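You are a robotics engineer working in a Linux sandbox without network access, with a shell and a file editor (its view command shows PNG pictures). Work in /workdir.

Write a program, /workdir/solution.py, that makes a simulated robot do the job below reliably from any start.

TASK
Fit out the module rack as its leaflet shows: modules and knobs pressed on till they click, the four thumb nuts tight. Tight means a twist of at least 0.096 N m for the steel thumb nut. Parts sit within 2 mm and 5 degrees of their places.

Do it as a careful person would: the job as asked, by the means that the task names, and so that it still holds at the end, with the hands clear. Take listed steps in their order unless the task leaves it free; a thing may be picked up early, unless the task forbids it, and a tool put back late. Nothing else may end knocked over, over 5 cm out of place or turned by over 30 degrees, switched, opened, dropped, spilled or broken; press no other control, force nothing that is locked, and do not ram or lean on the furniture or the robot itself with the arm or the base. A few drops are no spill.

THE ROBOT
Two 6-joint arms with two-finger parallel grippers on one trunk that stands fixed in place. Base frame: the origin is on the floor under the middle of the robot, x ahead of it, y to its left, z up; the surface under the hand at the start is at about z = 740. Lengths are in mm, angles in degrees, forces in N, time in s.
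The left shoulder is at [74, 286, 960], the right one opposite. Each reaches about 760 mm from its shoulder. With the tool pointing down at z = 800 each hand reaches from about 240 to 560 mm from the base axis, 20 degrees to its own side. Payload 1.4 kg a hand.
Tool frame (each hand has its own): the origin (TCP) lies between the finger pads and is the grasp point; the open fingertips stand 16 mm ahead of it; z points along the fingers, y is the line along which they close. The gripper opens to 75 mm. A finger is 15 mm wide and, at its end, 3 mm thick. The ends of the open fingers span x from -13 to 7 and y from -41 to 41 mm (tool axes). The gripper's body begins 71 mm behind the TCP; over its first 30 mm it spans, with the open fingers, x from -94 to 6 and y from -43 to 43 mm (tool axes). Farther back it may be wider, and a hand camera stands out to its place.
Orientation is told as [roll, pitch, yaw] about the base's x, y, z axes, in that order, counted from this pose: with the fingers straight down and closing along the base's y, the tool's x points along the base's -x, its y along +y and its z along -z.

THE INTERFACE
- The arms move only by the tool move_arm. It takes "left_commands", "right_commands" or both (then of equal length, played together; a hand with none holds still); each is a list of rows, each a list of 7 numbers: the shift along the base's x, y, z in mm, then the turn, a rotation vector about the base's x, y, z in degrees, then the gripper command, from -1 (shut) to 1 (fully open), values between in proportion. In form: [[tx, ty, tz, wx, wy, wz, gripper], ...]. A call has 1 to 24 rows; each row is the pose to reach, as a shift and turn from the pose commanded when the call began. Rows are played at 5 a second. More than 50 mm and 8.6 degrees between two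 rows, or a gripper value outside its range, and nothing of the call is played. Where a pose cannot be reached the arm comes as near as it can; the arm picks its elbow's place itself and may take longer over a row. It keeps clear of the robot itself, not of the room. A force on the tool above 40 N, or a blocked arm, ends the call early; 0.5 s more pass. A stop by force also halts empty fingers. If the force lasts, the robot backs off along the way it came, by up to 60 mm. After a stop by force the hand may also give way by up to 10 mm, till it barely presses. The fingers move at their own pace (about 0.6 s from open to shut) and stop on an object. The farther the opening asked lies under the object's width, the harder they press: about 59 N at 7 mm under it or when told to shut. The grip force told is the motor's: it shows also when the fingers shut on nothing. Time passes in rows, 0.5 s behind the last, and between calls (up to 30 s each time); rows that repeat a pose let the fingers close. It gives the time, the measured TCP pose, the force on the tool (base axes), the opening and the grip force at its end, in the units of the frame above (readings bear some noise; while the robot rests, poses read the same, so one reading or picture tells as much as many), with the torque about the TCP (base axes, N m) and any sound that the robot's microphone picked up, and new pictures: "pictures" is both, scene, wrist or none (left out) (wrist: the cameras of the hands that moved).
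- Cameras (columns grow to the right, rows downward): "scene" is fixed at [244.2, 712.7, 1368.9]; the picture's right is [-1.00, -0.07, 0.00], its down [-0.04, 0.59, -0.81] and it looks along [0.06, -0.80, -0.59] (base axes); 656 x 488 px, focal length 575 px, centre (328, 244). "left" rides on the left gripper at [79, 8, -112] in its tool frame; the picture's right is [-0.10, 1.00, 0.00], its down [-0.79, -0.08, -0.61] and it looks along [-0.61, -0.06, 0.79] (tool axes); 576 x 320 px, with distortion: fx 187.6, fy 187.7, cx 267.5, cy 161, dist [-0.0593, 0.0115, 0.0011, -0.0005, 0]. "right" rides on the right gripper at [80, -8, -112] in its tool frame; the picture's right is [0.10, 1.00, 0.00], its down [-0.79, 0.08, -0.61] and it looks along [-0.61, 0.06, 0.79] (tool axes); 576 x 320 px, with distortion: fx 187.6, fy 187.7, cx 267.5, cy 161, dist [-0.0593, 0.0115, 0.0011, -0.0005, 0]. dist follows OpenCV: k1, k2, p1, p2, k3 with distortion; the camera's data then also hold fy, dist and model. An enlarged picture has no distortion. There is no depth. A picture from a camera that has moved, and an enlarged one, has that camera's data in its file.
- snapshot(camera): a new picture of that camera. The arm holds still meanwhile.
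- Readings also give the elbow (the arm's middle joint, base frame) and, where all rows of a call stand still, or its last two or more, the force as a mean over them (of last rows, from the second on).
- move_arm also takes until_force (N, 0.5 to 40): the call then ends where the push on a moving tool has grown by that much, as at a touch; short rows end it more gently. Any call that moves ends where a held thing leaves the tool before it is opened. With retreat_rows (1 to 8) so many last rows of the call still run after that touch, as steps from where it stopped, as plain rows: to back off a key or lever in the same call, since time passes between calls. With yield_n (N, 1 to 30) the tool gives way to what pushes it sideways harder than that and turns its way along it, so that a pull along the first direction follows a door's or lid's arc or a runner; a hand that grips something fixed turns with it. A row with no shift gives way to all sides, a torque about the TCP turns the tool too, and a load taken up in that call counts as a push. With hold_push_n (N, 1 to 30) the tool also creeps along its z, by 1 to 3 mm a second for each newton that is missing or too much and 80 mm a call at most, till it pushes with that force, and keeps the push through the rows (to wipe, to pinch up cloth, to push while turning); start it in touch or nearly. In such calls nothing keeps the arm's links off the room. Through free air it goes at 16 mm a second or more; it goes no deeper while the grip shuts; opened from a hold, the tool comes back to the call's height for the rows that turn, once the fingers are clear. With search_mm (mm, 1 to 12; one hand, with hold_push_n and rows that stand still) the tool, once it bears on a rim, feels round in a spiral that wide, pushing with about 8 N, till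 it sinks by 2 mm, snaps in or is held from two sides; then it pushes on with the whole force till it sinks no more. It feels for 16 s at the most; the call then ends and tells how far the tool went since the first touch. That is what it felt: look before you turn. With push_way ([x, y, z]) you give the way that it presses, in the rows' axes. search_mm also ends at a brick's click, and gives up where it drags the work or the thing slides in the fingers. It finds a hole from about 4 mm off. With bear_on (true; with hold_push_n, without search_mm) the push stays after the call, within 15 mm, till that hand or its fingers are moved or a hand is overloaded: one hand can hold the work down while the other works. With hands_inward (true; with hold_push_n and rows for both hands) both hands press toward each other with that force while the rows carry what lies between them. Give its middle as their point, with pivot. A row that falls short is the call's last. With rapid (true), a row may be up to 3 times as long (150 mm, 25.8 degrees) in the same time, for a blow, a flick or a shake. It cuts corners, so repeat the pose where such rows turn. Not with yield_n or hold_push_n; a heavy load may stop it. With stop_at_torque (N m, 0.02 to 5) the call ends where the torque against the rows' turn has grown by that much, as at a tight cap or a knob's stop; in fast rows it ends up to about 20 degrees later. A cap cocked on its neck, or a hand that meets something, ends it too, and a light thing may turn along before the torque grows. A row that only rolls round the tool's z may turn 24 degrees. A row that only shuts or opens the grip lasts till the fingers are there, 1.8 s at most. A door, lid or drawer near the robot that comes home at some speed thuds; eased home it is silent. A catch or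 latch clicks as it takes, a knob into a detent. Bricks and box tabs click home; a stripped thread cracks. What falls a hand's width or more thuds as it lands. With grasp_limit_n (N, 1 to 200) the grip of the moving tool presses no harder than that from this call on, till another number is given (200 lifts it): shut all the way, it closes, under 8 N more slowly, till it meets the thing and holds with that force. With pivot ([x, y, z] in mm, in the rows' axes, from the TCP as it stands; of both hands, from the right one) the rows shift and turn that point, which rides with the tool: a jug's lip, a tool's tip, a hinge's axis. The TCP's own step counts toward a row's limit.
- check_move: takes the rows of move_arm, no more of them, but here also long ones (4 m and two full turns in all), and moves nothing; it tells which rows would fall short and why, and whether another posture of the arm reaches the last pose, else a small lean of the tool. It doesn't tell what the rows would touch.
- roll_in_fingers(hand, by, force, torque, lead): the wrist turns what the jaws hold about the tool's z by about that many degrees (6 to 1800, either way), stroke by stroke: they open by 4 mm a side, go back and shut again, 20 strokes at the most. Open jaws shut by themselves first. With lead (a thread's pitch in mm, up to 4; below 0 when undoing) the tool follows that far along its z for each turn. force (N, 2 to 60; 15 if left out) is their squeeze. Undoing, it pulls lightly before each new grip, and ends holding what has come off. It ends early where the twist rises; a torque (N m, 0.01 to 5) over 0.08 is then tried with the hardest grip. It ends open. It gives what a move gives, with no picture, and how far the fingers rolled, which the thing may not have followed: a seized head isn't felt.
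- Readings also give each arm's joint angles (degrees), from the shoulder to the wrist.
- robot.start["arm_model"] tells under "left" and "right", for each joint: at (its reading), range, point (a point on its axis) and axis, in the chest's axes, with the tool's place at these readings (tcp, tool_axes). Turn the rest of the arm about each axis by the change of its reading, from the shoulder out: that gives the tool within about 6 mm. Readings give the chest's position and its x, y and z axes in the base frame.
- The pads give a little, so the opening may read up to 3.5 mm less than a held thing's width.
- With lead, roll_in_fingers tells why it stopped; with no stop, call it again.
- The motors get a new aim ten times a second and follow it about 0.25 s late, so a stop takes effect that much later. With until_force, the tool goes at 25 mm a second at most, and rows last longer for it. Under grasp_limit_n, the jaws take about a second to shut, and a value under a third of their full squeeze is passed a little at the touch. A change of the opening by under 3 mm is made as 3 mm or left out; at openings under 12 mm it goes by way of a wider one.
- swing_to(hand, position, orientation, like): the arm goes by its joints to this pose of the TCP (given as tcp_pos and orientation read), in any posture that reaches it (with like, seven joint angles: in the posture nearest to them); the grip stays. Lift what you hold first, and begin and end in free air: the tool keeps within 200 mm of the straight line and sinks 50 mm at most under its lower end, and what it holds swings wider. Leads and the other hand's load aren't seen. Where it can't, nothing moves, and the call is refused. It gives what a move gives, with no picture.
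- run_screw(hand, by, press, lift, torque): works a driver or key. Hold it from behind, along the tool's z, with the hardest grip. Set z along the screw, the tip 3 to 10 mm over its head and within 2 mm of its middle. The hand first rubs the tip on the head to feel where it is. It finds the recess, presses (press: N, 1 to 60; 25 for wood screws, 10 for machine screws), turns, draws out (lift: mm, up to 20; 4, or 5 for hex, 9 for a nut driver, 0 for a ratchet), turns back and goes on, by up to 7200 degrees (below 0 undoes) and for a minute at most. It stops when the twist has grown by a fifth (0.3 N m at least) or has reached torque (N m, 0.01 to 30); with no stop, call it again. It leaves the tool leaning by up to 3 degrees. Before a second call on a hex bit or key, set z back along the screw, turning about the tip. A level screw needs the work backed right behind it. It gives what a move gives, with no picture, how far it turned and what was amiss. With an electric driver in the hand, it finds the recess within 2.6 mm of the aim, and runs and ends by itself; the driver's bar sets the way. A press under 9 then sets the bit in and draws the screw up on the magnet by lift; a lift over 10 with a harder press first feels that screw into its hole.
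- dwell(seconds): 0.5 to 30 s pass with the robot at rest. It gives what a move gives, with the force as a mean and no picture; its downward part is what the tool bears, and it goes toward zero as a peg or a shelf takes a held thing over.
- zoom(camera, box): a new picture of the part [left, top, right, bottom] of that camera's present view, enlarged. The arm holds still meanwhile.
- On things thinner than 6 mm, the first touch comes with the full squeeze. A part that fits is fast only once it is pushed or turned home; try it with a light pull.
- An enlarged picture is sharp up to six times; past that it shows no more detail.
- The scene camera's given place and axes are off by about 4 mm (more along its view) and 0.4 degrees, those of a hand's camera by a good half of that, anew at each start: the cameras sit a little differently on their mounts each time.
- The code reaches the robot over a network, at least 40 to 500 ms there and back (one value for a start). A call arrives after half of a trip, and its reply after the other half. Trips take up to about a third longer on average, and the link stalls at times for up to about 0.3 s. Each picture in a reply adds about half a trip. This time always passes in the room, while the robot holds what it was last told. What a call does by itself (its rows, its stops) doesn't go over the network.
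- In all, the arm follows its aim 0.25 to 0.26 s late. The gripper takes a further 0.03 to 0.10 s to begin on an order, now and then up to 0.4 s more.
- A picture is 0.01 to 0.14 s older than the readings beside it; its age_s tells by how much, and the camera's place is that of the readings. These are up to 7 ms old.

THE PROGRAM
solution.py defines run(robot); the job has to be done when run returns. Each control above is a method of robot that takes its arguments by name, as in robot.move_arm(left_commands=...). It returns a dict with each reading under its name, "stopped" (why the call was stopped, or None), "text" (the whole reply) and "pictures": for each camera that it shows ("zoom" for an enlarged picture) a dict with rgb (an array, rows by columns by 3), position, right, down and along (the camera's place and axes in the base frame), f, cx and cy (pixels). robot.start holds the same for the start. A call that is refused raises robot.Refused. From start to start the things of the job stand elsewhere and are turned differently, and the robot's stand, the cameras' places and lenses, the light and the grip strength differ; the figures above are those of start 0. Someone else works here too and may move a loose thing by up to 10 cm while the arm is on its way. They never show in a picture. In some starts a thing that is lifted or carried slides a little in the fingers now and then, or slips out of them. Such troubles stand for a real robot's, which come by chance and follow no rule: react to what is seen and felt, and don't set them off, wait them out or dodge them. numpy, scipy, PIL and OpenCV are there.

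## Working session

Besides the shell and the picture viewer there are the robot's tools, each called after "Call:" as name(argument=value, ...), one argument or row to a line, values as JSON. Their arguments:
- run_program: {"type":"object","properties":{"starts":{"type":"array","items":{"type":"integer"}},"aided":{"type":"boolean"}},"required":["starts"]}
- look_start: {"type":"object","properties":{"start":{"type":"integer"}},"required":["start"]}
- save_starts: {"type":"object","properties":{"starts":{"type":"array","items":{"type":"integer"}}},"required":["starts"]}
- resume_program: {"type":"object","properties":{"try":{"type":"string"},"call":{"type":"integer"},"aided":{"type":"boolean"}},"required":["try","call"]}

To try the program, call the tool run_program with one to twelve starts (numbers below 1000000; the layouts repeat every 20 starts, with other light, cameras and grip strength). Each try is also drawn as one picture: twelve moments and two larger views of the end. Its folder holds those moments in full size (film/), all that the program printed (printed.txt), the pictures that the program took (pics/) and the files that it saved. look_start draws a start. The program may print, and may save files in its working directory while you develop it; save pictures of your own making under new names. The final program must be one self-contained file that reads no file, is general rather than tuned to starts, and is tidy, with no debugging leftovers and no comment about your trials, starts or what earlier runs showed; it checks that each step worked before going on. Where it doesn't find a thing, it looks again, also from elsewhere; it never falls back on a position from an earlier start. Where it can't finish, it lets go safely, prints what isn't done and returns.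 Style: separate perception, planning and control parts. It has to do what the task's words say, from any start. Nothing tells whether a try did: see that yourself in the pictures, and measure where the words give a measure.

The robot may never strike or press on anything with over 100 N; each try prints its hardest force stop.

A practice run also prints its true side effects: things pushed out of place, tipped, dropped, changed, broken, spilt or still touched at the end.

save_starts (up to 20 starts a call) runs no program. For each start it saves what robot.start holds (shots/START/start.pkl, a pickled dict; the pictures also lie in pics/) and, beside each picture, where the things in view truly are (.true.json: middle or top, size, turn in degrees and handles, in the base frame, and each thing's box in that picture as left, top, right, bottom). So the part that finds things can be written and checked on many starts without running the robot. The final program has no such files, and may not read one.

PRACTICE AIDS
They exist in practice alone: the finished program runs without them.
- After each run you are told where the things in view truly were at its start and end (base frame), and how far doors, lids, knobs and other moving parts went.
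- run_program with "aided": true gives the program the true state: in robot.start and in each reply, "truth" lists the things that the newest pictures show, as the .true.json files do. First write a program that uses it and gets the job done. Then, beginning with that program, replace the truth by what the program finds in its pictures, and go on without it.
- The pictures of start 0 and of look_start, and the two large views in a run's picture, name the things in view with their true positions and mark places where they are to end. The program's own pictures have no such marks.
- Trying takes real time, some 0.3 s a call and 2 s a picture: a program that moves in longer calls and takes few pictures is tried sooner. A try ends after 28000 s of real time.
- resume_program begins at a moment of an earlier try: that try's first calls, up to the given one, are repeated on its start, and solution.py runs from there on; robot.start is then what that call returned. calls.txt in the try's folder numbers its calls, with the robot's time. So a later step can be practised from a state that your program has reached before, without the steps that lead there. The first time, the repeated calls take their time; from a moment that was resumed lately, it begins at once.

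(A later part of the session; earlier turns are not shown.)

```bash
cd /workdir; cat src/p8_scout.py
```

```text
# ======================================================================================================
# Control: looking for things
# ======================================================================================================

class Scout:
    """Leads the hands' cameras to where they find the things, and keeps the estimates fresh."""

    OVERLOOKS = [(370, 90, -15, 12), (400, 170, -40, 15), (330, 20, -35, 18), (420, 120, 15, 15)]     # x, y, yaw, tilt
    HINT, LIKELY, CERTAIN = 0.27, 0.42, 0.55        # shares of a thing's edges that have to be found

    def __init__(self, world, arms):
        self.world, self.arms, self.hand = world, arms, HANDS[0]
        self.album = []                 # survey pictures, taken since anything was last moved
        self.refuted = []               # places that looked like a part from afar, but not from close by

    def use(self, hand):
        """Clears the bench of the other arm."""
        for other, arm in self.arms.items():
            if other != hand:
                arm.park()
        self.hand = hand
        return self.arms[hand]

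    def observe(self, arm, picture):
        scores = self.world.observe(picture, arm.hand, arm.opening)
        for thing in scores:
            score = max(score for part, score in scores.items()
                        if part is thing or (part.parent is thing and part.fitted))
            if picture.f > 1.2 * np.linalg.norm(self.world.middle(thing) - picture.eye):
                thing.doubts = thing.doubts + 1 if score < 0.7 * POOR_MATCH else 0
        return scores

    def look(self, arm, point, times):
        """Takes in an enlarged picture round a point; returns it, and how well the things in it matched."""
        local = carry(inverse(self.world.camera(arm.hand)), point)
        picture = arm.zoom(local[:2] / local[2], times)
        return picture, self.observe(arm, picture)

    def viewpoints(self, hand, centre, low, high, count=2500):
        terrain = terrain_of(self.world)
        headroom = (terrain.unknown_base - BOARD_Z) * EZ
        return Viewpoints(self.world, terrain, hand, centre + low, centre + high + headroom, count)

    def best_viewpoint(self, centre, low, high, rate):
        """Of the poses with a camera in a box, the one that is rated best: its hand and pose."""
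        options = [(0.0, None, None)]
        for hand in HANDS:
            views = self.viewpoints(hand, centre, low, high)
            if len(views.poses):
                rating = rate(views) * views.nearness * (1.0 if hand == self.hand else 0.65)
                options.append((rating.max(), hand, views.poses[rating.argmax()]))
        return max(options, key=lambda option: option[0])[1:]

    def go_to_look(self, hand, T):
        arm = self.use(hand)
        arm.rise()
        arm.open_to(LOOKING_WIDTH)
        with contextlib.suppress(Setback):      # a look from where the arm got to will do
            arm.travel(T)
        return arm

    # ---- Tying the arms to the room

    def prepare(self, scene):
        world, fits = self.world, []
        for picture in self.overviews(scene):
            fits += filter(None, [find_rack(world, picture)])
            if fits and fits[-1].score > self.CERTAIN:
                break
        fit = max(fits, key=lambda fit: fit.score, default=None)
        if fit is None or fit.score < self.LIKELY:
            raise Setback("the rack is not to be seen")
        world.site = pose((*fit.T[:2, 3], BOARD_Z), rots(2, np.arctan2(fit.T[1, 0], fit.T[0, 0])))
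        world.put(world.rack, world.site, spread((40, 40, 0.1), (0.05, 0.05, 8)))
        for hand in HANDS:
            self.calibrate(hand, 4)
            world.site = world.pose(world.rack)
        world.anchor(world.board)

    def overviews(self, scene):
        """Pictures in which to look for the rack: that of the fixed camera first, then wide ones from the hands."""
        picture = Picture(scene, white_of([scene]))
        picture.hand = STAND, np.eye(4)
        yield picture
        for hand, (x, y, yaw, tilt) in itertools.product(HANDS, self.OVERLOOKS):
            side = SIDE[hand]
            yield self.go_to_look(hand, pose((x, y * side, 1010), tool_axes(yaw * side * DEG, tilt * DEG))).snapshot()

    def calibrate(self, hand, count):
        """Looks at the rack from so many postures, which ties this arm's readings to the room."""
        sighted = 0
        for _ in range(count + 5):
            sighted += self.sight_rack(self.go_to_look(hand, self.telling_view(hand)))
            if sighted == count:
                return
        raise Setback(f"the {hand} hand does not see the rack")

    def telling_view(self, hand):
        """Of some poses from which the whole rack is seen, the one in which the arm's errors are least known."""
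        world, rack = self.world, self.world.pose(self.world.rack)
        views = self.viewpoints(hand, rack[:3, 3], [-280, -300, 230], [120, 300, 350], 4000)
        corners = carry(rack, [(x, y, STUD_TOP) for x in (-70, 70) for y in (-98, 98)])
        usable = np.argsort(-np.minimum(views.worth(corners, WIDE_WINDOW).min(1), 0.25), kind="stable")[:25]
        rates = np.zeros((len(usable), 6, len(world.P)))
        for rate, q, T in zip(rates, views.joints[usable], views.poses[usable]):
            rate[:, world.arm_slot[hand]] = lever(rack[:3, 3] - T[:3, 3]) @ world.errors[hand].rate(q, 0.0)
        rates = (rates - world.rate(world.rack)) * np.repeat([1, 150], 3)[:, None]
        return views.poses[usable[((rates @ world.P) * rates).sum((1, 2)).argmax()]]

    def sight_rack(self, arm):
        """Finds the rack afresh in a wide picture; tells whether it was there."""
        world, wide = self.world, arm.snapshot()
        for near in (world.pose(world.rack), None):
            fit = find_rack(world, wide, near)
            if fit and fit.score > self.CERTAIN:
                break
        else:
            return False
        if np.linalg.norm((fit.T - world.pose(world.rack))[:2, 3]) > 90:
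            world.loosen(world.rack, (150, 150, 0), (0, 0, 15))
        world.seen_at(arm.hand, world.rack, inverse(wide.T) @ fit.T, 4 * fit.covariance + spread(1, 0.3))
        self.observe(arm, wide)
        if not world.board.found:
            guess = world.pose(world.rack) @ pose((-60, 0, 0))
            level = best_guesses(world.board.shape, [guess], world.solids(), [wide], 40, 1)[0]
            world.put(world.board, level, spread((5, 5, 0.1), (0.05, 0.05, 1)))
        self.look(arm, world.middle(world.rack), 2)
        return True

    def regain_bearings(self):
        """Allows for a rack that has moved and for arms that are not where they are thought to be."""
        self.world.loosen(self.world.rack, (30, 30, 0), (0, 0, 8))
        for hand in HANDS:
            self.world.doubt_arm(hand)
            self.calibrate(hand, 3)

    # ---- Searching

    def take_stock(self):
        """Finds all the parts, so that no hand runs into one; what is not plain from afar is looked at closely."""
        parts = self.world.parts
        for views in [(8, 12)] + [(0, 4)] * 6:
            self.search(parts, len(parts), views)
            for thing in parts:
                if thing.found and not thing.sure and (thing.kind == "nut" or thing.score < 0.65):
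                    self.examine(thing)
            if all(thing.found for thing in parts):
                return

    def search(self, wanted, count, views):
        """Surveys the bench, least seen places first, till so many of the wanted things are found."""
        world, unread, tried = self.world, list(self.album), []
        for taken in itertools.count():
            for picture in self.album[-1:]:
                self.spot_modules(picture)
            done = taken == views[1]
            while unread and (done or all(module.found for module in world.modules.values())):
                self.spot_small_parts(unread.pop(), tried)
            if done or (taken >= views[0] and sum(thing.plain for thing in wanted) >= count):
                return
            picture = self.survey([thing for thing in wanted if not thing.plain])
            self.album.append(picture)
            unread.append(picture)

    def survey(self, missing):
        """Takes the picture that best shows the places where the missing things may still be."""
        world, terrain = self.world, terrain_of(self.world)
        x, y = (np.arange(low + 12, high - 5, 20) for low, high in SEARCH_AREA.T)
        places = carry(world.site, [(a, b, 0) for a in x for b in y])
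        places[:, 2] = world.floor(places) + 8
        places = places[terrain.at(places) < places[:, 2] + 12]
        odds = 1.0 + 5 * behind_rack(world, places)
        for thing in missing:
            if thing.last_place is not None:
                odds += 30 * np.exp(-(np.linalg.norm((places - thing.last_place)[:, :2], axis=1) / 110) ** 4)
        for picture in self.album:
            odds *= 1 - 0.97 * np.minimum(1.3 * terrain.shown(picture, places), 1)
        hand, T = self.best_viewpoint(world.site[:3, 3], [-280, -380, 190], [160, 380, 330],
                                      lambda views: views.worth(places, SURVEY_WINDOW) @ odds)
        if hand is None:
            raise Setback("no hand gets to a place from which to search")
        arm = self.go_to_look(hand, T)
        picture = arm.zoom(SURVEY_WINDOW.mean(0), 2)
        self.observe(arm, picture)
        return picture

    def spot_modules(self, picture):
        """A patch of a module's colour that does not show enough of it gets a look of its own."""
        world = self.world
        for module in world.modules.values():
            place = None if module.found else module_spot(world, picture, module.colour)
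            if place is None or self.is_refuted(place, 20):
                continue
            if self.accept(Verdict(world, [module], place, [picture], 35), self.LIKELY):
                continue
            closer = self.view_of(place, 70, 2, [])
            again = module_spot(world, closer, module.colour) if closer else None
            if again is None or not self.accept(Verdict(world, [module], again, [closer], 40, []), self.LIKELY):
                self.refuted.append(place)

    def spot_small_parts(self, picture, tried):
        world = self.world
        spots = sorted(small_spots(world, picture), key=lambda spot: -spot[0] - 5 * bool(spot[2]))
        for _, place, colours in spots[:14]:
            things = [knob for knob in world.knobs if knob.colour in colours]
            things = things or [min(world.nuts, key=lambda nut: nut.score + nut.sure)]
            things = [thing for thing in things if not thing.sure]
            tries = sum(np.linalg.norm(place - spot) < 9 for spot in tried)
            if things and not self.is_refuted(place, 10) and tries < 3:
                tried.append(place)
                verdict = Verdict(world, things, place, self.album, 8)
                if verdict.score and verdict.merit > verdict.thing.score:
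                    self.accept(verdict, self.HINT if colours else self.LIKELY)

    def refute(self, thing, place):
        self.refuted.append(place)
        self.world.forget(thing)

    def is_refuted(self, place, within):
        return any(np.linalg.norm((place - spot)[:2]) < within for spot in self.refuted)

    def accept(self, verdict, least):
        """Takes a thing to lie as the verdict says, if it matches well enough and nothing else lies there."""
        world = self.world
        if verdict.score <= least:
            return False
        thing, middle = verdict.thing, carry(verdict.fit.T, verdict.thing.shape.middle)
        rivals = [other for other in world.parts
                  if other.found and other is not thing and np.linalg.norm(world.middle(other) - middle) < SAME_PLACE]
        if any(other.sure or not other.loose or other.score > verdict.merit - 0.05 for other in rivals):
            return False
        for other in rivals:
            world.forget(other)
        world.put(thing, verdict.fit.T, verdict.fit.covariance + spread((1.2, 1.2, 0), (0, 0, 0.5)))
        thing.score = verdict.merit
        return True

    def view_of(self, place, radius, times, earlier):
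        """A close picture of a place, from another side than the earlier ones; None if no camera gets there."""
        def rate(views):
            rays = unit(views.eyes - place)
            rating = views.worth(place + level_shifts(radius, radius), CLOSE_WINDOW).mean(1) ** 2
            rating *= 1 - 0.9 * np.maximum(rays[:, 2] - 0.7, 0)
            for picture in earlier:
                rating *= np.minimum(np.linalg.norm(rays - unit(picture.eye - place), axis=1), 1.0)
            return rating / np.linalg.norm(views.eyes - place, axis=1)

        hand, T = self.best_viewpoint(place, [-230, -230, 150], [200, 230, 270], rate)
        return self.look(self.go_to_look(hand, T), place, times)[0] if hand else None

    def close_view(self, thing, place, earlier):
        return self.view_of(place, 6, 4, earlier) if thing.round else self.view_of(place, 45, 2, earlier)

    def examine(self, thing):
        """Looks closely at where a thing is thought to lie, from more sides till it is clear what lies there."""
        world, place, pictures = self.world, self.world.middle(thing), []
        was_there, hints = thing.plain, [world.pose(thing)]
        world.forget(thing)
        rivals = [other for other in world.knobs if other.colour == thing.colour and not other.sure and thing.round]
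        for count in range(1, 5):
            picture = self.close_view(thing, place, pictures)
            if picture is None:
                break
            pictures.append(picture)
            verdict = Verdict(world, rivals or [thing], place, pictures, 12 if thing.round else 25, hints)
            clear = verdict.lead > (0.1, 0.07, 0.055, 0.03 * thing.round)[count - 1]
            if clear and self.accept(verdict, self.CERTAIN - (0.015 if thing.kind == "nut" else 0.04) * (count - 1)):
                verdict.thing.sure = True
                return
            if verdict.score < 0.15 + 0.07 * count and count > was_there:
                break
            hints += [verdict.fit.T] if verdict.score else []
        self.refuted.append(place)
        if was_there:
            self.album = [picture for picture in self.album if not picture.holds(picture.project(place)[0])]

    def recheck(self, thing, seat):
        """Looks from two sides at a part that does not match on its seat; if it is not there, it counts as lost."""
        world, place, pictures = self.world, self.world.middle(thing), []
        for _ in range(2):
            pictures += filter(None, [self.close_view(thing, place, pictures)])
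        seated, others = world.pose(seat.base) @ seat.local, world.solids([thing])
        fit = max((Fit(thing.shape, shifted(seated, height * EZ), spread((0.7, 0.7, 2), 1), others, pictures)
                   for height in np.arange(0, seat.entry + 2, 3)), key=lambda fit: fit.score)
        if fit.score > self.LIKELY:
            world.put(thing, shifted(seat.local, (fit.T - seated)[2, 3] * EZ), spread((0.3, 0.3, 1), 0.2), seat.base)
        else:
            self.note_fall(thing)

    def search_panels(self, thing):
        """Looks on the seated modules for a small part that may have fallen there."""
        world = self.world
        places = carry(world.pose(world.rack), [(x, y, SEAT_Z + PANEL_Z + 7) for x in (-35, 35) for y in (-64, 0, 64)])
        for place in sorted(places, key=lambda place: np.linalg.norm(place - thing.last_place)):
            pictures = []
            for _ in range(2):
                pictures += filter(None, [self.view_of(place, 35, 3, pictures)])
            if self.accept(Verdict(world, [thing], place, pictures, 35), self.CERTAIN - 0.05):
                return

    def locate(self, things):
        """One of these things, once it is known where and how it lies, and where the modules are."""
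        world, modules = self.world, list(self.world.modules.values())
        for _ in range(6):
            for thing in world.parts:
                if thing.loose and thing.doubts > 1:
                    self.examine(thing)
            if not all(module.found for module in modules):
                self.search(modules, len(modules), (0, 6))
            if not any(thing.plain for thing in things):
                self.search(things, 1, (0, 3 if len(self.album) > 9 else 10))
            for thing in things:
                if thing.round and thing.fallen and not any(other.found for other in things):
                    self.search_panels(thing)
            found = [thing for thing in things if thing.found]
            if not found:
                break
            thing = max(found, key=lambda thing: (not thing.loose, world.over_rack(world.middle(thing)),
                                                  thing.sure, thing.plain, world.middle(thing)[1]))
            if thing.sure:
                return thing
            self.examine(thing)
        self.album, self.refuted = [], []
        raise Setback(f"the {things[0]} is not to be seen")

    # ---- Keeping track

    def note_fall(self, thing):
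        """A thing is lost. A module may have knocked its neighbours; a small part on the rack would lie in the way."""
        world = self.world
        world.forget(thing)
        self.album, self.refuted, thing.fallen = [], [], True
        if thing.round and world.over_rack(thing.last_place):
            self.search_panels(thing)
        for other in world.parts if thing.kind == "module" else ():
            if other.loose and np.linalg.norm((world.middle(other) - thing.last_place)[:2]) < 200:
                world.loosen(other, (2, 2, 0), (0, 0, 2))
                other.sure, other.doubts = False, 0 if other.round else 2

    def confirm(self, arm, thing, times):
        """Refines the place of a loose thing from over it, and makes sure that it and the modules have not moved."""
        world = self.world
        world.loosen(thing, (0.7, 0.7, 0), (0, 0, 0.7))
        picture, scores = self.look(arm, world.middle(thing), times)
        poor = scores.get(thing, 1.0) < POOR_MATCH
        if poor and terrain_of(world, [thing]).sight(picture.eye, world.middle(thing)[None])[0]:
            thing.sure = False
            raise Setback(f"the {thing} is not as it was last seen")
        if any(module.loose and module.doubts > 1 for module in world.modules.values()):
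            raise Setback("a module is not where it was last seen")

    def track(self, arm, thing, point, times):
        """Refines the pose of a held thing, which may have slid, and of what is to be seen round a point."""
        world = self.world
        world.loosen(thing, (0.1, 0.1, 0.7), 0.4)
        picture, scores = self.look(arm, point, times)
        if scores.get(thing, 0.0) < self.CERTAIN:
            fit = find_held(world, thing, picture)
            if fit and fit.score > max(scores.get(thing, 0.0) + 0.08, self.LIKELY):
                world.put(thing, inverse(arm.pose) @ fit.T, spread(0.3, 0.7), arm.hand)
                world.loosen(thing, (0.3, 0.3, 2), 1)
                scores = self.observe(arm, picture)
        return scores
```

```bash
cd /workdir; cat src/p4_find.py; cat tmp/replay2.py; cat tmp/t_seated.py
```

```text
# ======================================================================================================
# Perception: finding and recognising things
# ======================================================================================================

SAME_PLACE = 12.0       # the middles of two parts never lie nearer to each other


class Cues:
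    """Maps of how well each pixel of a picture suits an edge in each of eight directions, and each material."""

    def __init__(self, picture):
        self.picture, image = picture, picture.image
        gx, gy = (cv2.Sobel(image, cv2.CV_32F, *order, scale=0.25) for order in ((1, 0), (0, 1)))
        xx, xy, yy = (gx * gx).sum(2), (gx * gy).sum(2), (gy * gy).sum(2)
        steps = np.sqrt(np.abs(np.dstack([c * c * xx + 2 * c * s * xy + s * s * yy for c, s in
                                          ((np.cos(a), np.sin(a)) for a in np.arange(8) * np.pi / 8)])))
        along = (steps / (steps.max(2, keepdims=True) + 1e-6)) ** 4
        self.edge = cv2.GaussianBlur(along * edge_contrast(steps, image.mean(2, keepdims=True)), (0, 0), 0.7)
        self.odds = 0.1 + 0.9 * material_odds(image)

    def votes(self, shape, T, others, shifts):
        """The support for a shape at each of some shifts from a pose, and the most that it could have."""
        picture = self.picture
        edges = Edges(picture, [(shape, T), picture.hand, *others], [0], pitch=4)
        pixels = picture.project(edges.points([T]) + shifts[:, None])[0]
        heading = np.round(np.arctan2(edges.normal[:, 1], edges.normal[:, 0]) * 8 / np.pi).astype(int) % 8
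        support = picture.holds(pixels) * edges.trust
        for side, cue, channel in ((0, self.edge, heading), (-2, self.odds, edges.before), (2, self.odds, edges.after)):
            spot = np.clip(np.round(pixels + side * edges.normal).astype(int), 0, picture.size - 1)
            support = support * cue[spot[..., 1], spot[..., 0], channel]
        return support.sum(1), edges.trust.sum()


def best_guesses(shape, poses, others, pictures, span, count, taken=()):
    """Slides a shape from each of some poses over the level, off the places taken; returns the best supported poses."""
    grain = np.clip(shape.radius / 18, 0.9, 4.5)
    middles = np.array([carry(T, shape.middle) for T in poses])
    extent = np.linalg.norm(middles - middles.mean(0), axis=1).max() + shape.radius + 1.4 * span
    parts = [picture.around(middles.mean(0), extent, grain) for picture in pictures]
    cues, shifts, guesses = [Cues(part) for part in parts if part], level_shifts(span, 1.3 * grain), []
    for T, middle in zip(poses, middles) if cues else []:
        support, due = (sum(column) for column in zip(*(cue.votes(shape, T, others, shifts) for cue in cues)))
        for place in taken:
            support *= np.linalg.norm(middle + shifts - place, axis=1) > SAME_PLACE
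        guesses.append((support.max() / (due + 15), shifted(T, shifts[support.argmax()])))
    return [T for _, T in sorted(guesses, key=lambda guess: -guess[0])[:count]]


class Fit:
    """A shape's pose, refined from a guess by its edges in some pictures, and how well these match."""

    CAMERA_SLOP = 0.8       # how far the pictures may disagree about a place

    def __init__(self, shape, guess, prior, others, pictures):
        self.shape, self.T = shape, guess
        stiffness = np.eye(6 + 3 * len(pictures)) / self.CAMERA_SLOP ** 2
        stiffness[:6, :6] = np.linalg.inv(prior)
        offsets, slop = np.zeros((len(pictures), 3)), np.clip(shape.radius / 7, 2.5, 10)
        for reach_mm in (slop, slop / 2.5):
            middle, views = carry(self.T, shape.middle), []
            for k, picture in enumerate(pictures):
                part = picture.around(middle, shape.radius + reach_mm, max(0.25, reach_mm / 8))
                if part:
                    reach = max(3, reach_mm * part.f / np.linalg.norm(middle - part.eye))
                    edges = Edges(part, [(shape, shifted(self.T, offsets[k])), part.hand, *others], [0], pitch=6)
                    views += [(k, edges.search(reach), reach, edges.noise())] if len(edges.pixels) else []
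            for share in np.linspace(1, 0, 5):
                H, pull = stiffness, stiffness @ np.r_[twist_to(self.T, guess), -offsets.ravel()]
                for k, edges, reach, noise in views:
                    sigma = 0.9 * (reach / 2) ** share
                    miss, weight, rate = edges.compare([shifted(self.T, offsets[k])], sigma)
                    weight = weight / (noise * sigma / 0.9) ** 2
                    rate = np.hstack([rate, np.kron(np.arange(len(pictures)) == k, rate[:, :3])])
                    H, pull = H + rate.T @ (rate * weight[:, None]), pull + rate.T @ (weight * miss)
                step = np.linalg.solve(H, pull)
                self.T, offsets = nudged(self.T, step[:6]), offsets + step[6:].reshape(-1, 3)
        self.covariance = np.linalg.inv(H)[:6, :6]
        matched = sum(edges.compare([shifted(self.T, offsets[k])], 0.9)[1] @ edges.trust for k, edges, _, _ in views)
        self.score = matched / (8 + sum(edges.trust.sum() for _, edges, _, _ in views))


def find_rack(world, picture, near=None):
    """The best fit of the rack, near a pose or anywhere, in a picture whose camera may be several degrees off."""
    shape = Shape().add(world.rack.shape, np.zeros(3))
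    for module in world.modules.values():
        if module.parent is world.rack:
            shape.add(module.shape, module.local[:3, 3])
    shape.done()
    if near is None:
        poses = [pose((x, y, BOARD_Z), rots(2, yaw * DEG)) for x in range(360, 700, 90) for y in range(-225, 230, 90)
                 for yaw in range(-18, 19, 6)]
    else:
        poses = [near @ pose(shift, rots(2, yaw * DEG)) for shift in level_shifts(40, 40)[::2] for yaw in (-5, 0, 5)]
    fits = [Fit(shape, T, spread(20, 5), [], [picture])
            for T in best_guesses(shape, poses, [], [picture], 45 if near is None else 25, 6)]
    return max(fits, key=lambda fit: fit.score, default=None)


def find_held(world, thing, picture):
    """The best fit of a thing that may have slid, hopped or swung between the fingers."""
    tool, T, others = world.pose(thing.parent), world.pose(thing), world.solids([thing])
    pads = carry(tool, GRIP_POINT)
    slides = [*np.outer((0, 2, 4, 6, 9, 12), -EZ),
              *(tool[:3, :3] @ (x, 0, z) for x in (-4, 0, 4) for z in (0, -3, -6, -9))]
    poses = [pose(pads + slide, rot(swing * DEG * tool[:3, 1])) @ shifted(T, -pads)
             for slide in slides for swing in (0, -5, 5, -12, 12, -22, 22)]
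    fits = [Fit(thing.shape, guess, spread((1, 1, 2), 2, guess[:3, :3] @ thing.shape.middle), others, [picture])
            for guess in best_guesses(thing.shape, poses, others, [picture], 1, 6)]
    return max(fits, key=lambda fit: fit.score - 0.2 * np.linalg.norm(twist_to(T, fit.T)[3:]), default=None)


LYING_MODULE = 88 * DEG
SEARCH_AREA = np.array([[-262.0, -355.0], [160.0, 358.0]])        # where parts can lie, in the frame of the site


def resting(shape, R, middle, floor):
    """The pose of a shape that is turned by R and rests on a level, with its middle over a point."""
    return pose((*(middle - R @ shape.middle)[:2], floor - (shape.skin @ R[2]).min()), R)


def likely_poses(world, thing, place):
    """The poses in which a thing may rest at a place, by kind of rest, each kind with its spread."""
    floors = np.unique(world.floor(place + level_shifts(17, 17)))

    def poses(turns, yaws):
        return [resting(thing.shape, rots(2, yaw) @ R, place, floor) for floor in levels for R in turns
                for yaw in np.linspace(0, 2 * np.pi, yaws, endpoint=False)]

    if thing.kind == "module":
        levels = [BOARD_Z]
        return [(poses([np.eye(3)], 36), spread((8, 8, 0.3), (0.3, 0.3, 8))),
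                (poses(rots(0, [LYING_MODULE, -LYING_MODULE]), 36), spread((8, 8, 1.5), (2, 2, 8), 30 * EZ))]
    levels, flat = floors, spread((3, 3, 0.3), (0.5, 0.5, 15))
    kinds = [(poses([np.eye(3)], 1), flat), (poses([rots(0, np.pi)], 1), flat), (poses([rots(0, np.pi / 2)], 16), flat)]
    if len(floors) > 1:
        levels = [TABLE_Z]
        kinds.append((poses(rots(0, np.array([35, 145]) * DEG), 4), spread((3, 3, 1.5), 8)))
    return kinds


class Cover:
    """How much of a module's colour round a place a pose of the module accounts for, in some pictures."""

    def __init__(self, module, place, others, pictures):
        self.shape, self.colour, self.views = module.shape, MATERIAL[module.colour], []
        for part in filter(None, (picture.around(place, 90, 1.5) for picture in pictures)):
            odds = cv2.blur(material_odds(part.image)[..., self.colour], (4, 4))[2::4, 2::4].ravel()
            rays = part.rays(np.stack(np.meshgrid(*(np.arange(2, n, 4) - 0.5 for n in part.size)), -1)).reshape(-1, 3)
            known, _, _, material = cast(part.eye, rays, [part.hand, *others])
            gain = np.interp(odds, (0, 0.3, 0.5, 1), (-1, 0, 0, 1)) * (material != self.colour)
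            self.views.append((part.eye, rays, known, gain))
        self.total = sum(np.maximum(gain, 0).sum() for *_, gain in self.views)

    def __call__(self, T):
        share = 0.0
        for eye, rays, known, gain in self.views:
            distance, _, _, material = cast(eye, rays, [(self.shape, T)])
            share += gain[(material == self.colour) & (distance < known + 5)].sum() / self.total
        return share

    def guesses(self, rng, count):
        """Random poses on the line of sight to the colour; most lean little."""
        eye, rays, _, gain = self.views[0]
        ray, lean = np.maximum(gain, 1e-6) @ rays, rng.uniform(0, 30 * DEG, count) * rng.normal(size=(2, count))
        turns = rots(2, rng.uniform(-np.pi, np.pi, count)) @ rots(1, lean[0])
        turns = turns @ rots(0, rng.integers(0, 4, count) * np.pi / 2 + lean[1])
        middles = eye + np.outer((BOARD_Z + rng.uniform(25, 100, count) - eye[2]) / ray[2], ray)
        return poses_of(middles - turns @ self.shape.middle, turns)

    def improved(self, T, rng, steps):
        """Keeps those of ever smaller random changes that cover more."""
        best, middle, ray = self(T), pose(self.shape.middle), unit(carry(T, self.shape.middle) - self.views[0][0])
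        for scale in np.geomspace(1.4, 0.35, steps):
            twist = scale * np.r_[rng.normal(0, 5, 3) + rng.normal(0, 8) * ray, rng.normal(0, 7 * DEG, 3)]
            changed = nudged(T @ middle, twist) @ inverse(middle)
            best, T = max((best, T), (self(changed), changed), key=lambda rated: rated[0])
        return T


def leaning_fits(world, module, place, others, pictures, hints):
    """Fits of a module that has fallen and may lean on anything: first by its colour, then by its edges."""
    cover, rng, shape, body = Cover(module, place, others, pictures), world.rng, module.shape, pose((0, 0, 29))
    if cover.total < 25:
        return []
    guesses = sorted(cover.guesses(rng, 1500), key=cover)[-20:]
    guesses = sorted((cover.improved(T, rng, 150) for T in guesses), key=cover)
    flips = [body @ pose(R=rots(2, a * np.pi) @ rots(0, b * np.pi / 2)) @ inverse(body)
             for a in range(2) for b in range(4)]
    least = cover(guesses[-1]) - 0.2
    guesses = [*hints, *(cover.improved(T @ flip, rng, 80) for T in guesses[-8:] for flip in flips)]
    for _ in range(3):
        fits = [Fit(shape, T, spread(10, 10, T[:3, :3] @ shape.middle), others, pictures) for T in guesses]
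        fits = sorted((fit for fit in fits if cover(fit.T) > least), key=lambda fit: -fit.score)[:8]
        guesses = [fit.T for fit in fits]
    return fits


def best_views(pictures, place, others, count):
    """The pictures that show a place best, from directions as different as there are."""
    rated = []
    for picture in pictures:
        pixel, depth = picture.project(place)
        ray = place - picture.eye
        ranges = cast(picture.eye, unit(ray + level_shifts(5, 5)), [picture.hand, (STAND, np.eye(4)), *others])[0]
        hidden = ranges < np.linalg.norm(ray) - 25
        if depth > 0 and picture.holds(pixel, 10) and hidden.mean() < 0.5:
            rated.append([min(picture.f / depth, 2.5) * (1 - hidden.mean()), picture, ray])
    chosen = []
    while rated and len(chosen) < count:
        _, picture, ray = rated.pop(int(np.argmax([entry[0] for entry in rated])))
        chosen.append(picture)
        for entry in rated:
            entry[0] *= min(1.0, 0.4 + angle_between(ray, entry[2]))
    return chosen


def same_rest(thing, A, B):
    """Whether two poses of a thing are about the same; a round thing may be spun about its axis."""
    turn = np.linalg.norm(twist_to(A, B)[3:]) if thing.kind == "module" else angle_between(A[:3, 2], B[:3, 2])
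    return turn < 25 * DEG and np.linalg.norm(carry(A, thing.shape.middle) - carry(B, thing.shape.middle)) < 12


def supported(world, shape, T):
    """Whether a thing in this pose rests on the level that lies under its middle."""
    return np.abs(world.floor(carry(T, shape.middle) + level_shifts(5, 5)) - carry(T, shape.skin)[:, 2].min()).min() < 5


class Verdict:
    """Which of some things lies at a place, and how: the best fit, and its lead over any other answer.

    Given a list of hints, that is of earlier poses, a module may also lean or lie on other things.
    """

    def __init__(self, world, things, place, pictures, span, hints=None):
        others, fits = world.solids(but=things), []
        seated = [world.middle(part) for part in world.parts if part.found and not part.loose and part not in things]
        self.views = best_views(pictures, place, others, 3)
        for thing in things if self.views else []:
            for poses, prior in likely_poses(world, thing, place):
                guesses = best_guesses(thing.shape, poses, others, self.views, span, min(4, len(poses)), seated)
                fits += [(Fit(thing.shape, T, prior, others, self.views), thing) for T in guesses]
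        fits = [(fit, thing) for fit, thing in fits if supported(world, fit.shape, fit.T)]
        flat = max((fit.score for fit, _ in fits), default=0.0)
        if hints is not None and not things[0].round and flat < 0.7:
            fits += [(fit, things[0]) for fit in leaning_fits(world, things[0], place, others, self.views, hints)
                     if fit.score > flat + 0.08]
        fits.sort(key=lambda entry: -entry[0].score)
        self.score = self.lead = 0.0
        if fits:
            self.fit, self.thing = fits[0]
            rivals = [fit.score for fit, thing in fits
                      if thing is not self.thing or not same_rest(thing, fit.T, self.fit.T)]
            self.score = self.fit.score
            self.lead = self.score - max(rivals, default=0.0)
        self.merit = self.score + min(self.lead, 0.15)


def unexplained(world, picture, materials=MATERIALS):
    """For each pixel: its point a little over the floor, and whether no known thing of these materials hides it."""
    step = 3
    pixels = np.stack(np.meshgrid(*(np.arange(1, n + 2, step) for n in picture.size)), -1)
    board = world.board
    solids = [(board.shape, world.pose(board)), picture.hand, (STAND, np.eye(4)), *world.solids([board])]
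    _, owner, _, material = cast(picture.eye, picture.rays(pixels.reshape(-1, 2)), solids)
    taken = (owner > 0) & np.isin(material, [MATERIAL[name] for name in materials])
    taken |= (owner == 0) & (material == MATERIAL["any"])
    taken = np.kron(taken.reshape(pixels.shape[:2]), np.ones((step, step), np.uint8))
    taken = cv2.dilate(taken, np.ones((5, 5), np.uint8))
    width, height = picture.size
    points = picture.on_level(np.stack(np.meshgrid(np.arange(width), np.arange(height)), -1), BOARD_Z + 5)
    on_site = carry(inverse(world.site), points)[..., :2]
    return points, (taken[:height, :width] == 0) & ((on_site > SEARCH_AREA[0]) & (on_site < SEARCH_AREA[1])).all(-1)


def pixel_areas(points):
    return np.linalg.norm(np.cross(np.gradient(points, axis=0), np.gradient(points, axis=1)), axis=2)


def module_spot(world, picture, colour):
    """The middle of the largest patch of a colour, if that is too large for a knob."""
    points, free = unexplained(world, picture, (colour, "brown", "dark"))
    patch = free & (material_odds(cv2.blur(picture.image, (3, 3)))[..., MATERIAL[colour]] > 0.6)
    count, labels = cv2.connectedComponents(patch.astype(np.uint8))
    areas = np.bincount(labels.ravel(), (pixel_areas(points) * patch).ravel(), count)
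    if areas.max() < 1500:
        return None
    ray = picture.rays(np.argwhere(labels == areas.argmax()).mean(0)[::-1])
    to_level = (BOARD_Z + 30 - picture.eye[2]) / min(ray[2], -1e-3)
    return picture.eye + ray * min(to_level, cast(picture.eye, ray[None], world.solids())[0][0] - 20)


def outline_strengths(image, free, grain):
    """How strong the edges round each pixel are in their weakest direction, and in their strongest."""
    gx, gy = (cv2.Sobel(np.log(image + 12), cv2.CV_32F, *order, scale=0.125) * free[..., None]
              for order in ((1, 0), (0, 1)))
    steepness = np.sqrt((gx * gx + gy * gy).sum(2)) + 1e-6
    weight = np.clip(steepness - 0.02, 0, 0.08) / steepness ** 2 * 1000 / grain
    xx, xy, yy = (cv2.GaussianBlur(((a * b).sum(2) * weight).astype(np.float32), (0, 0), 8 / grain)
                  for a, b in ((gx, gx), (gx, gy), (gy, gy)))
    half_gap = np.hypot((xx - yy) / 2, xy)
    return (xx + yy) / 2 - half_gap, (xx + yy) / 2 + half_gap


def small_spots(world, picture):
    """Small patches that stand out from the floor round them: strength, place, and the colours that they have."""
    points, free = unexplained(world, picture)
    if not free.any():
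        return []
    areas = pixel_areas(points)
    grain = np.sqrt(np.median(areas[free]))
    image = cv2.GaussianBlur(picture.image, (0, 0), 0.8)
    floor = cv2.medianBlur(np.clip(image, 0, 255).astype(np.uint8), 2 * int(np.clip(22 / grain, 8, 45)) + 1)
    odd = np.minimum(np.abs(np.log((image + 10) / (floor + 10.0))).max(2), 0.5) * free
    odd = cv2.GaussianBlur(odd.astype(np.float32), (0, 0), 4.5 / grain)
    peaks = (odd >= cv2.dilate(odd, np.ones((2 * int(9 / grain) + 1,) * 2, np.uint8))) & (odd > 0.09) & free
    (weakest, strongest), odds, spots = outline_strengths(image, free, grain), material_odds(image), []
    ring = 21 * rots(2, np.arange(0, 360, 15) * DEG)[:, :, 0]
    for peak in map(tuple, np.argwhere(peaks & (weakest > 7))):
        around = np.abs(points - points[peak]).max(2) < 14
        near, surround = free & around, np.sort(picture.at(picture.project(points[peak] + ring)[0][None], odd)[0])[-4]
        colours = [colour for colour in COLOURS if areas[near] @ (odds[near, MATERIAL[colour]] > 0.55) > 12]
        share = near.sum() / around.sum()
        strength = weakest[peak] ** 2 / strongest[peak] * (odd[peak] - 0.7 * surround) * share ** 4
        if strength > (0.15 if colours else 0.5):
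            spots.append((strength, picture.on_level(peak[::-1], world.floor(points[peak]) + 7), colours))
    return spots
"""replay.py srcdir run call out : runs the program of srcdir on the logged replies till that call, and pickles the job"""
import sys,glob,pickle,os
for f in sorted(glob.glob(sys.argv[1]+'/p[0-9]*.py')): exec(compile(open(f).read(),f,'exec'))
run_dir,last=sys.argv[2],int(sys.argv[3])
L=pickle.load(open(run_dir+'/log.pkl','rb'))
files=[f for f in sorted(glob.glob(run_dir+'/pics/*.png'),key=lambda f:int(os.path.basename(f).split('_')[0])) if '/000_' not in f]
rgb=lambda f: cv2.imread(f)[:,:,::-1].copy()
class Stop(BaseException): pass
class Fake:
    class Refused(Exception): pass
    def __init__(s):
        s.start=dict(L[0][2]); s.start['pictures']={c:dict(p,rgb=rgb(f'{run_dir}/pics/000_{c}.png')) for c,p in s.start['pictures'].items()}; s.i=0; s.k=0
    def __getattr__(s,name):
        def call(**kw):
            s.i+=1
            if s.i>last: raise Stop
            n,k,r,_=L[s.i]
            if n!=name: print('diverged at',s.i,n,name); raise Stop
            r=dict(r); pics={}
            for c,p in r.get('pictures',{}).items(): pics[c]=dict(p,rgb=rgb(files[s.k])); s.k+=1
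            r['pictures']=pics
            return r
        return call

LIMITS={}; log=lambda *a: None; inrack=lambda *a: None
exec(open('tmp/slip.py').read())
robot=Fake(); job=Job(robot)
_sp,_vo,PICS=Scout.search_panels,Scout.view_of,[]
def vo(s,*a):
    p=_vo(s,*a); PICS.append((robot.i,p)); return p
def sp(s,thing):
    PICS.clear(); i=robot.i; _sp(s,thing)
    pickle.dump((s.world,s.world.things.index(thing),list(PICS)),open(f'tmp/sp_{run_dir[-3:]}_{i}.pkl','wb')); print('saved',i,thing,thing.found,len(PICS),flush=True)
Scout.search_panels,Scout.view_of=sp,vo
try: job.carry_out()
except Stop: pass
import sys,glob,pickle
for f in sorted(glob.glob(sys.argv[1]+'/p[0-9]*.py')): exec(compile(open(f).read(),f,'exec'))
w,picture,hand,opening=pickle.load(open('tmp/st_051_start489_422.pkl','rb'))
w.observe(picture,hand,opening)
nut=[n for n in w.nuts if n.loose][0]; w.forget(nut)
scout=Scout(w,{})
for y in (0,64):
    place=carry(w.pose(w.rack),(-35,y,SEAT_Z+PANEL_Z+7))
    v=Verdict(w,[nut],place,[picture],35)
    print(y, round(v.score,2), carry(inverse(w.pose(w.rack)),carry(v.fit.T,nut.shape.middle)).round(1), 'accepted', scout.accept(v,0.5)); w.forget(nut)
```

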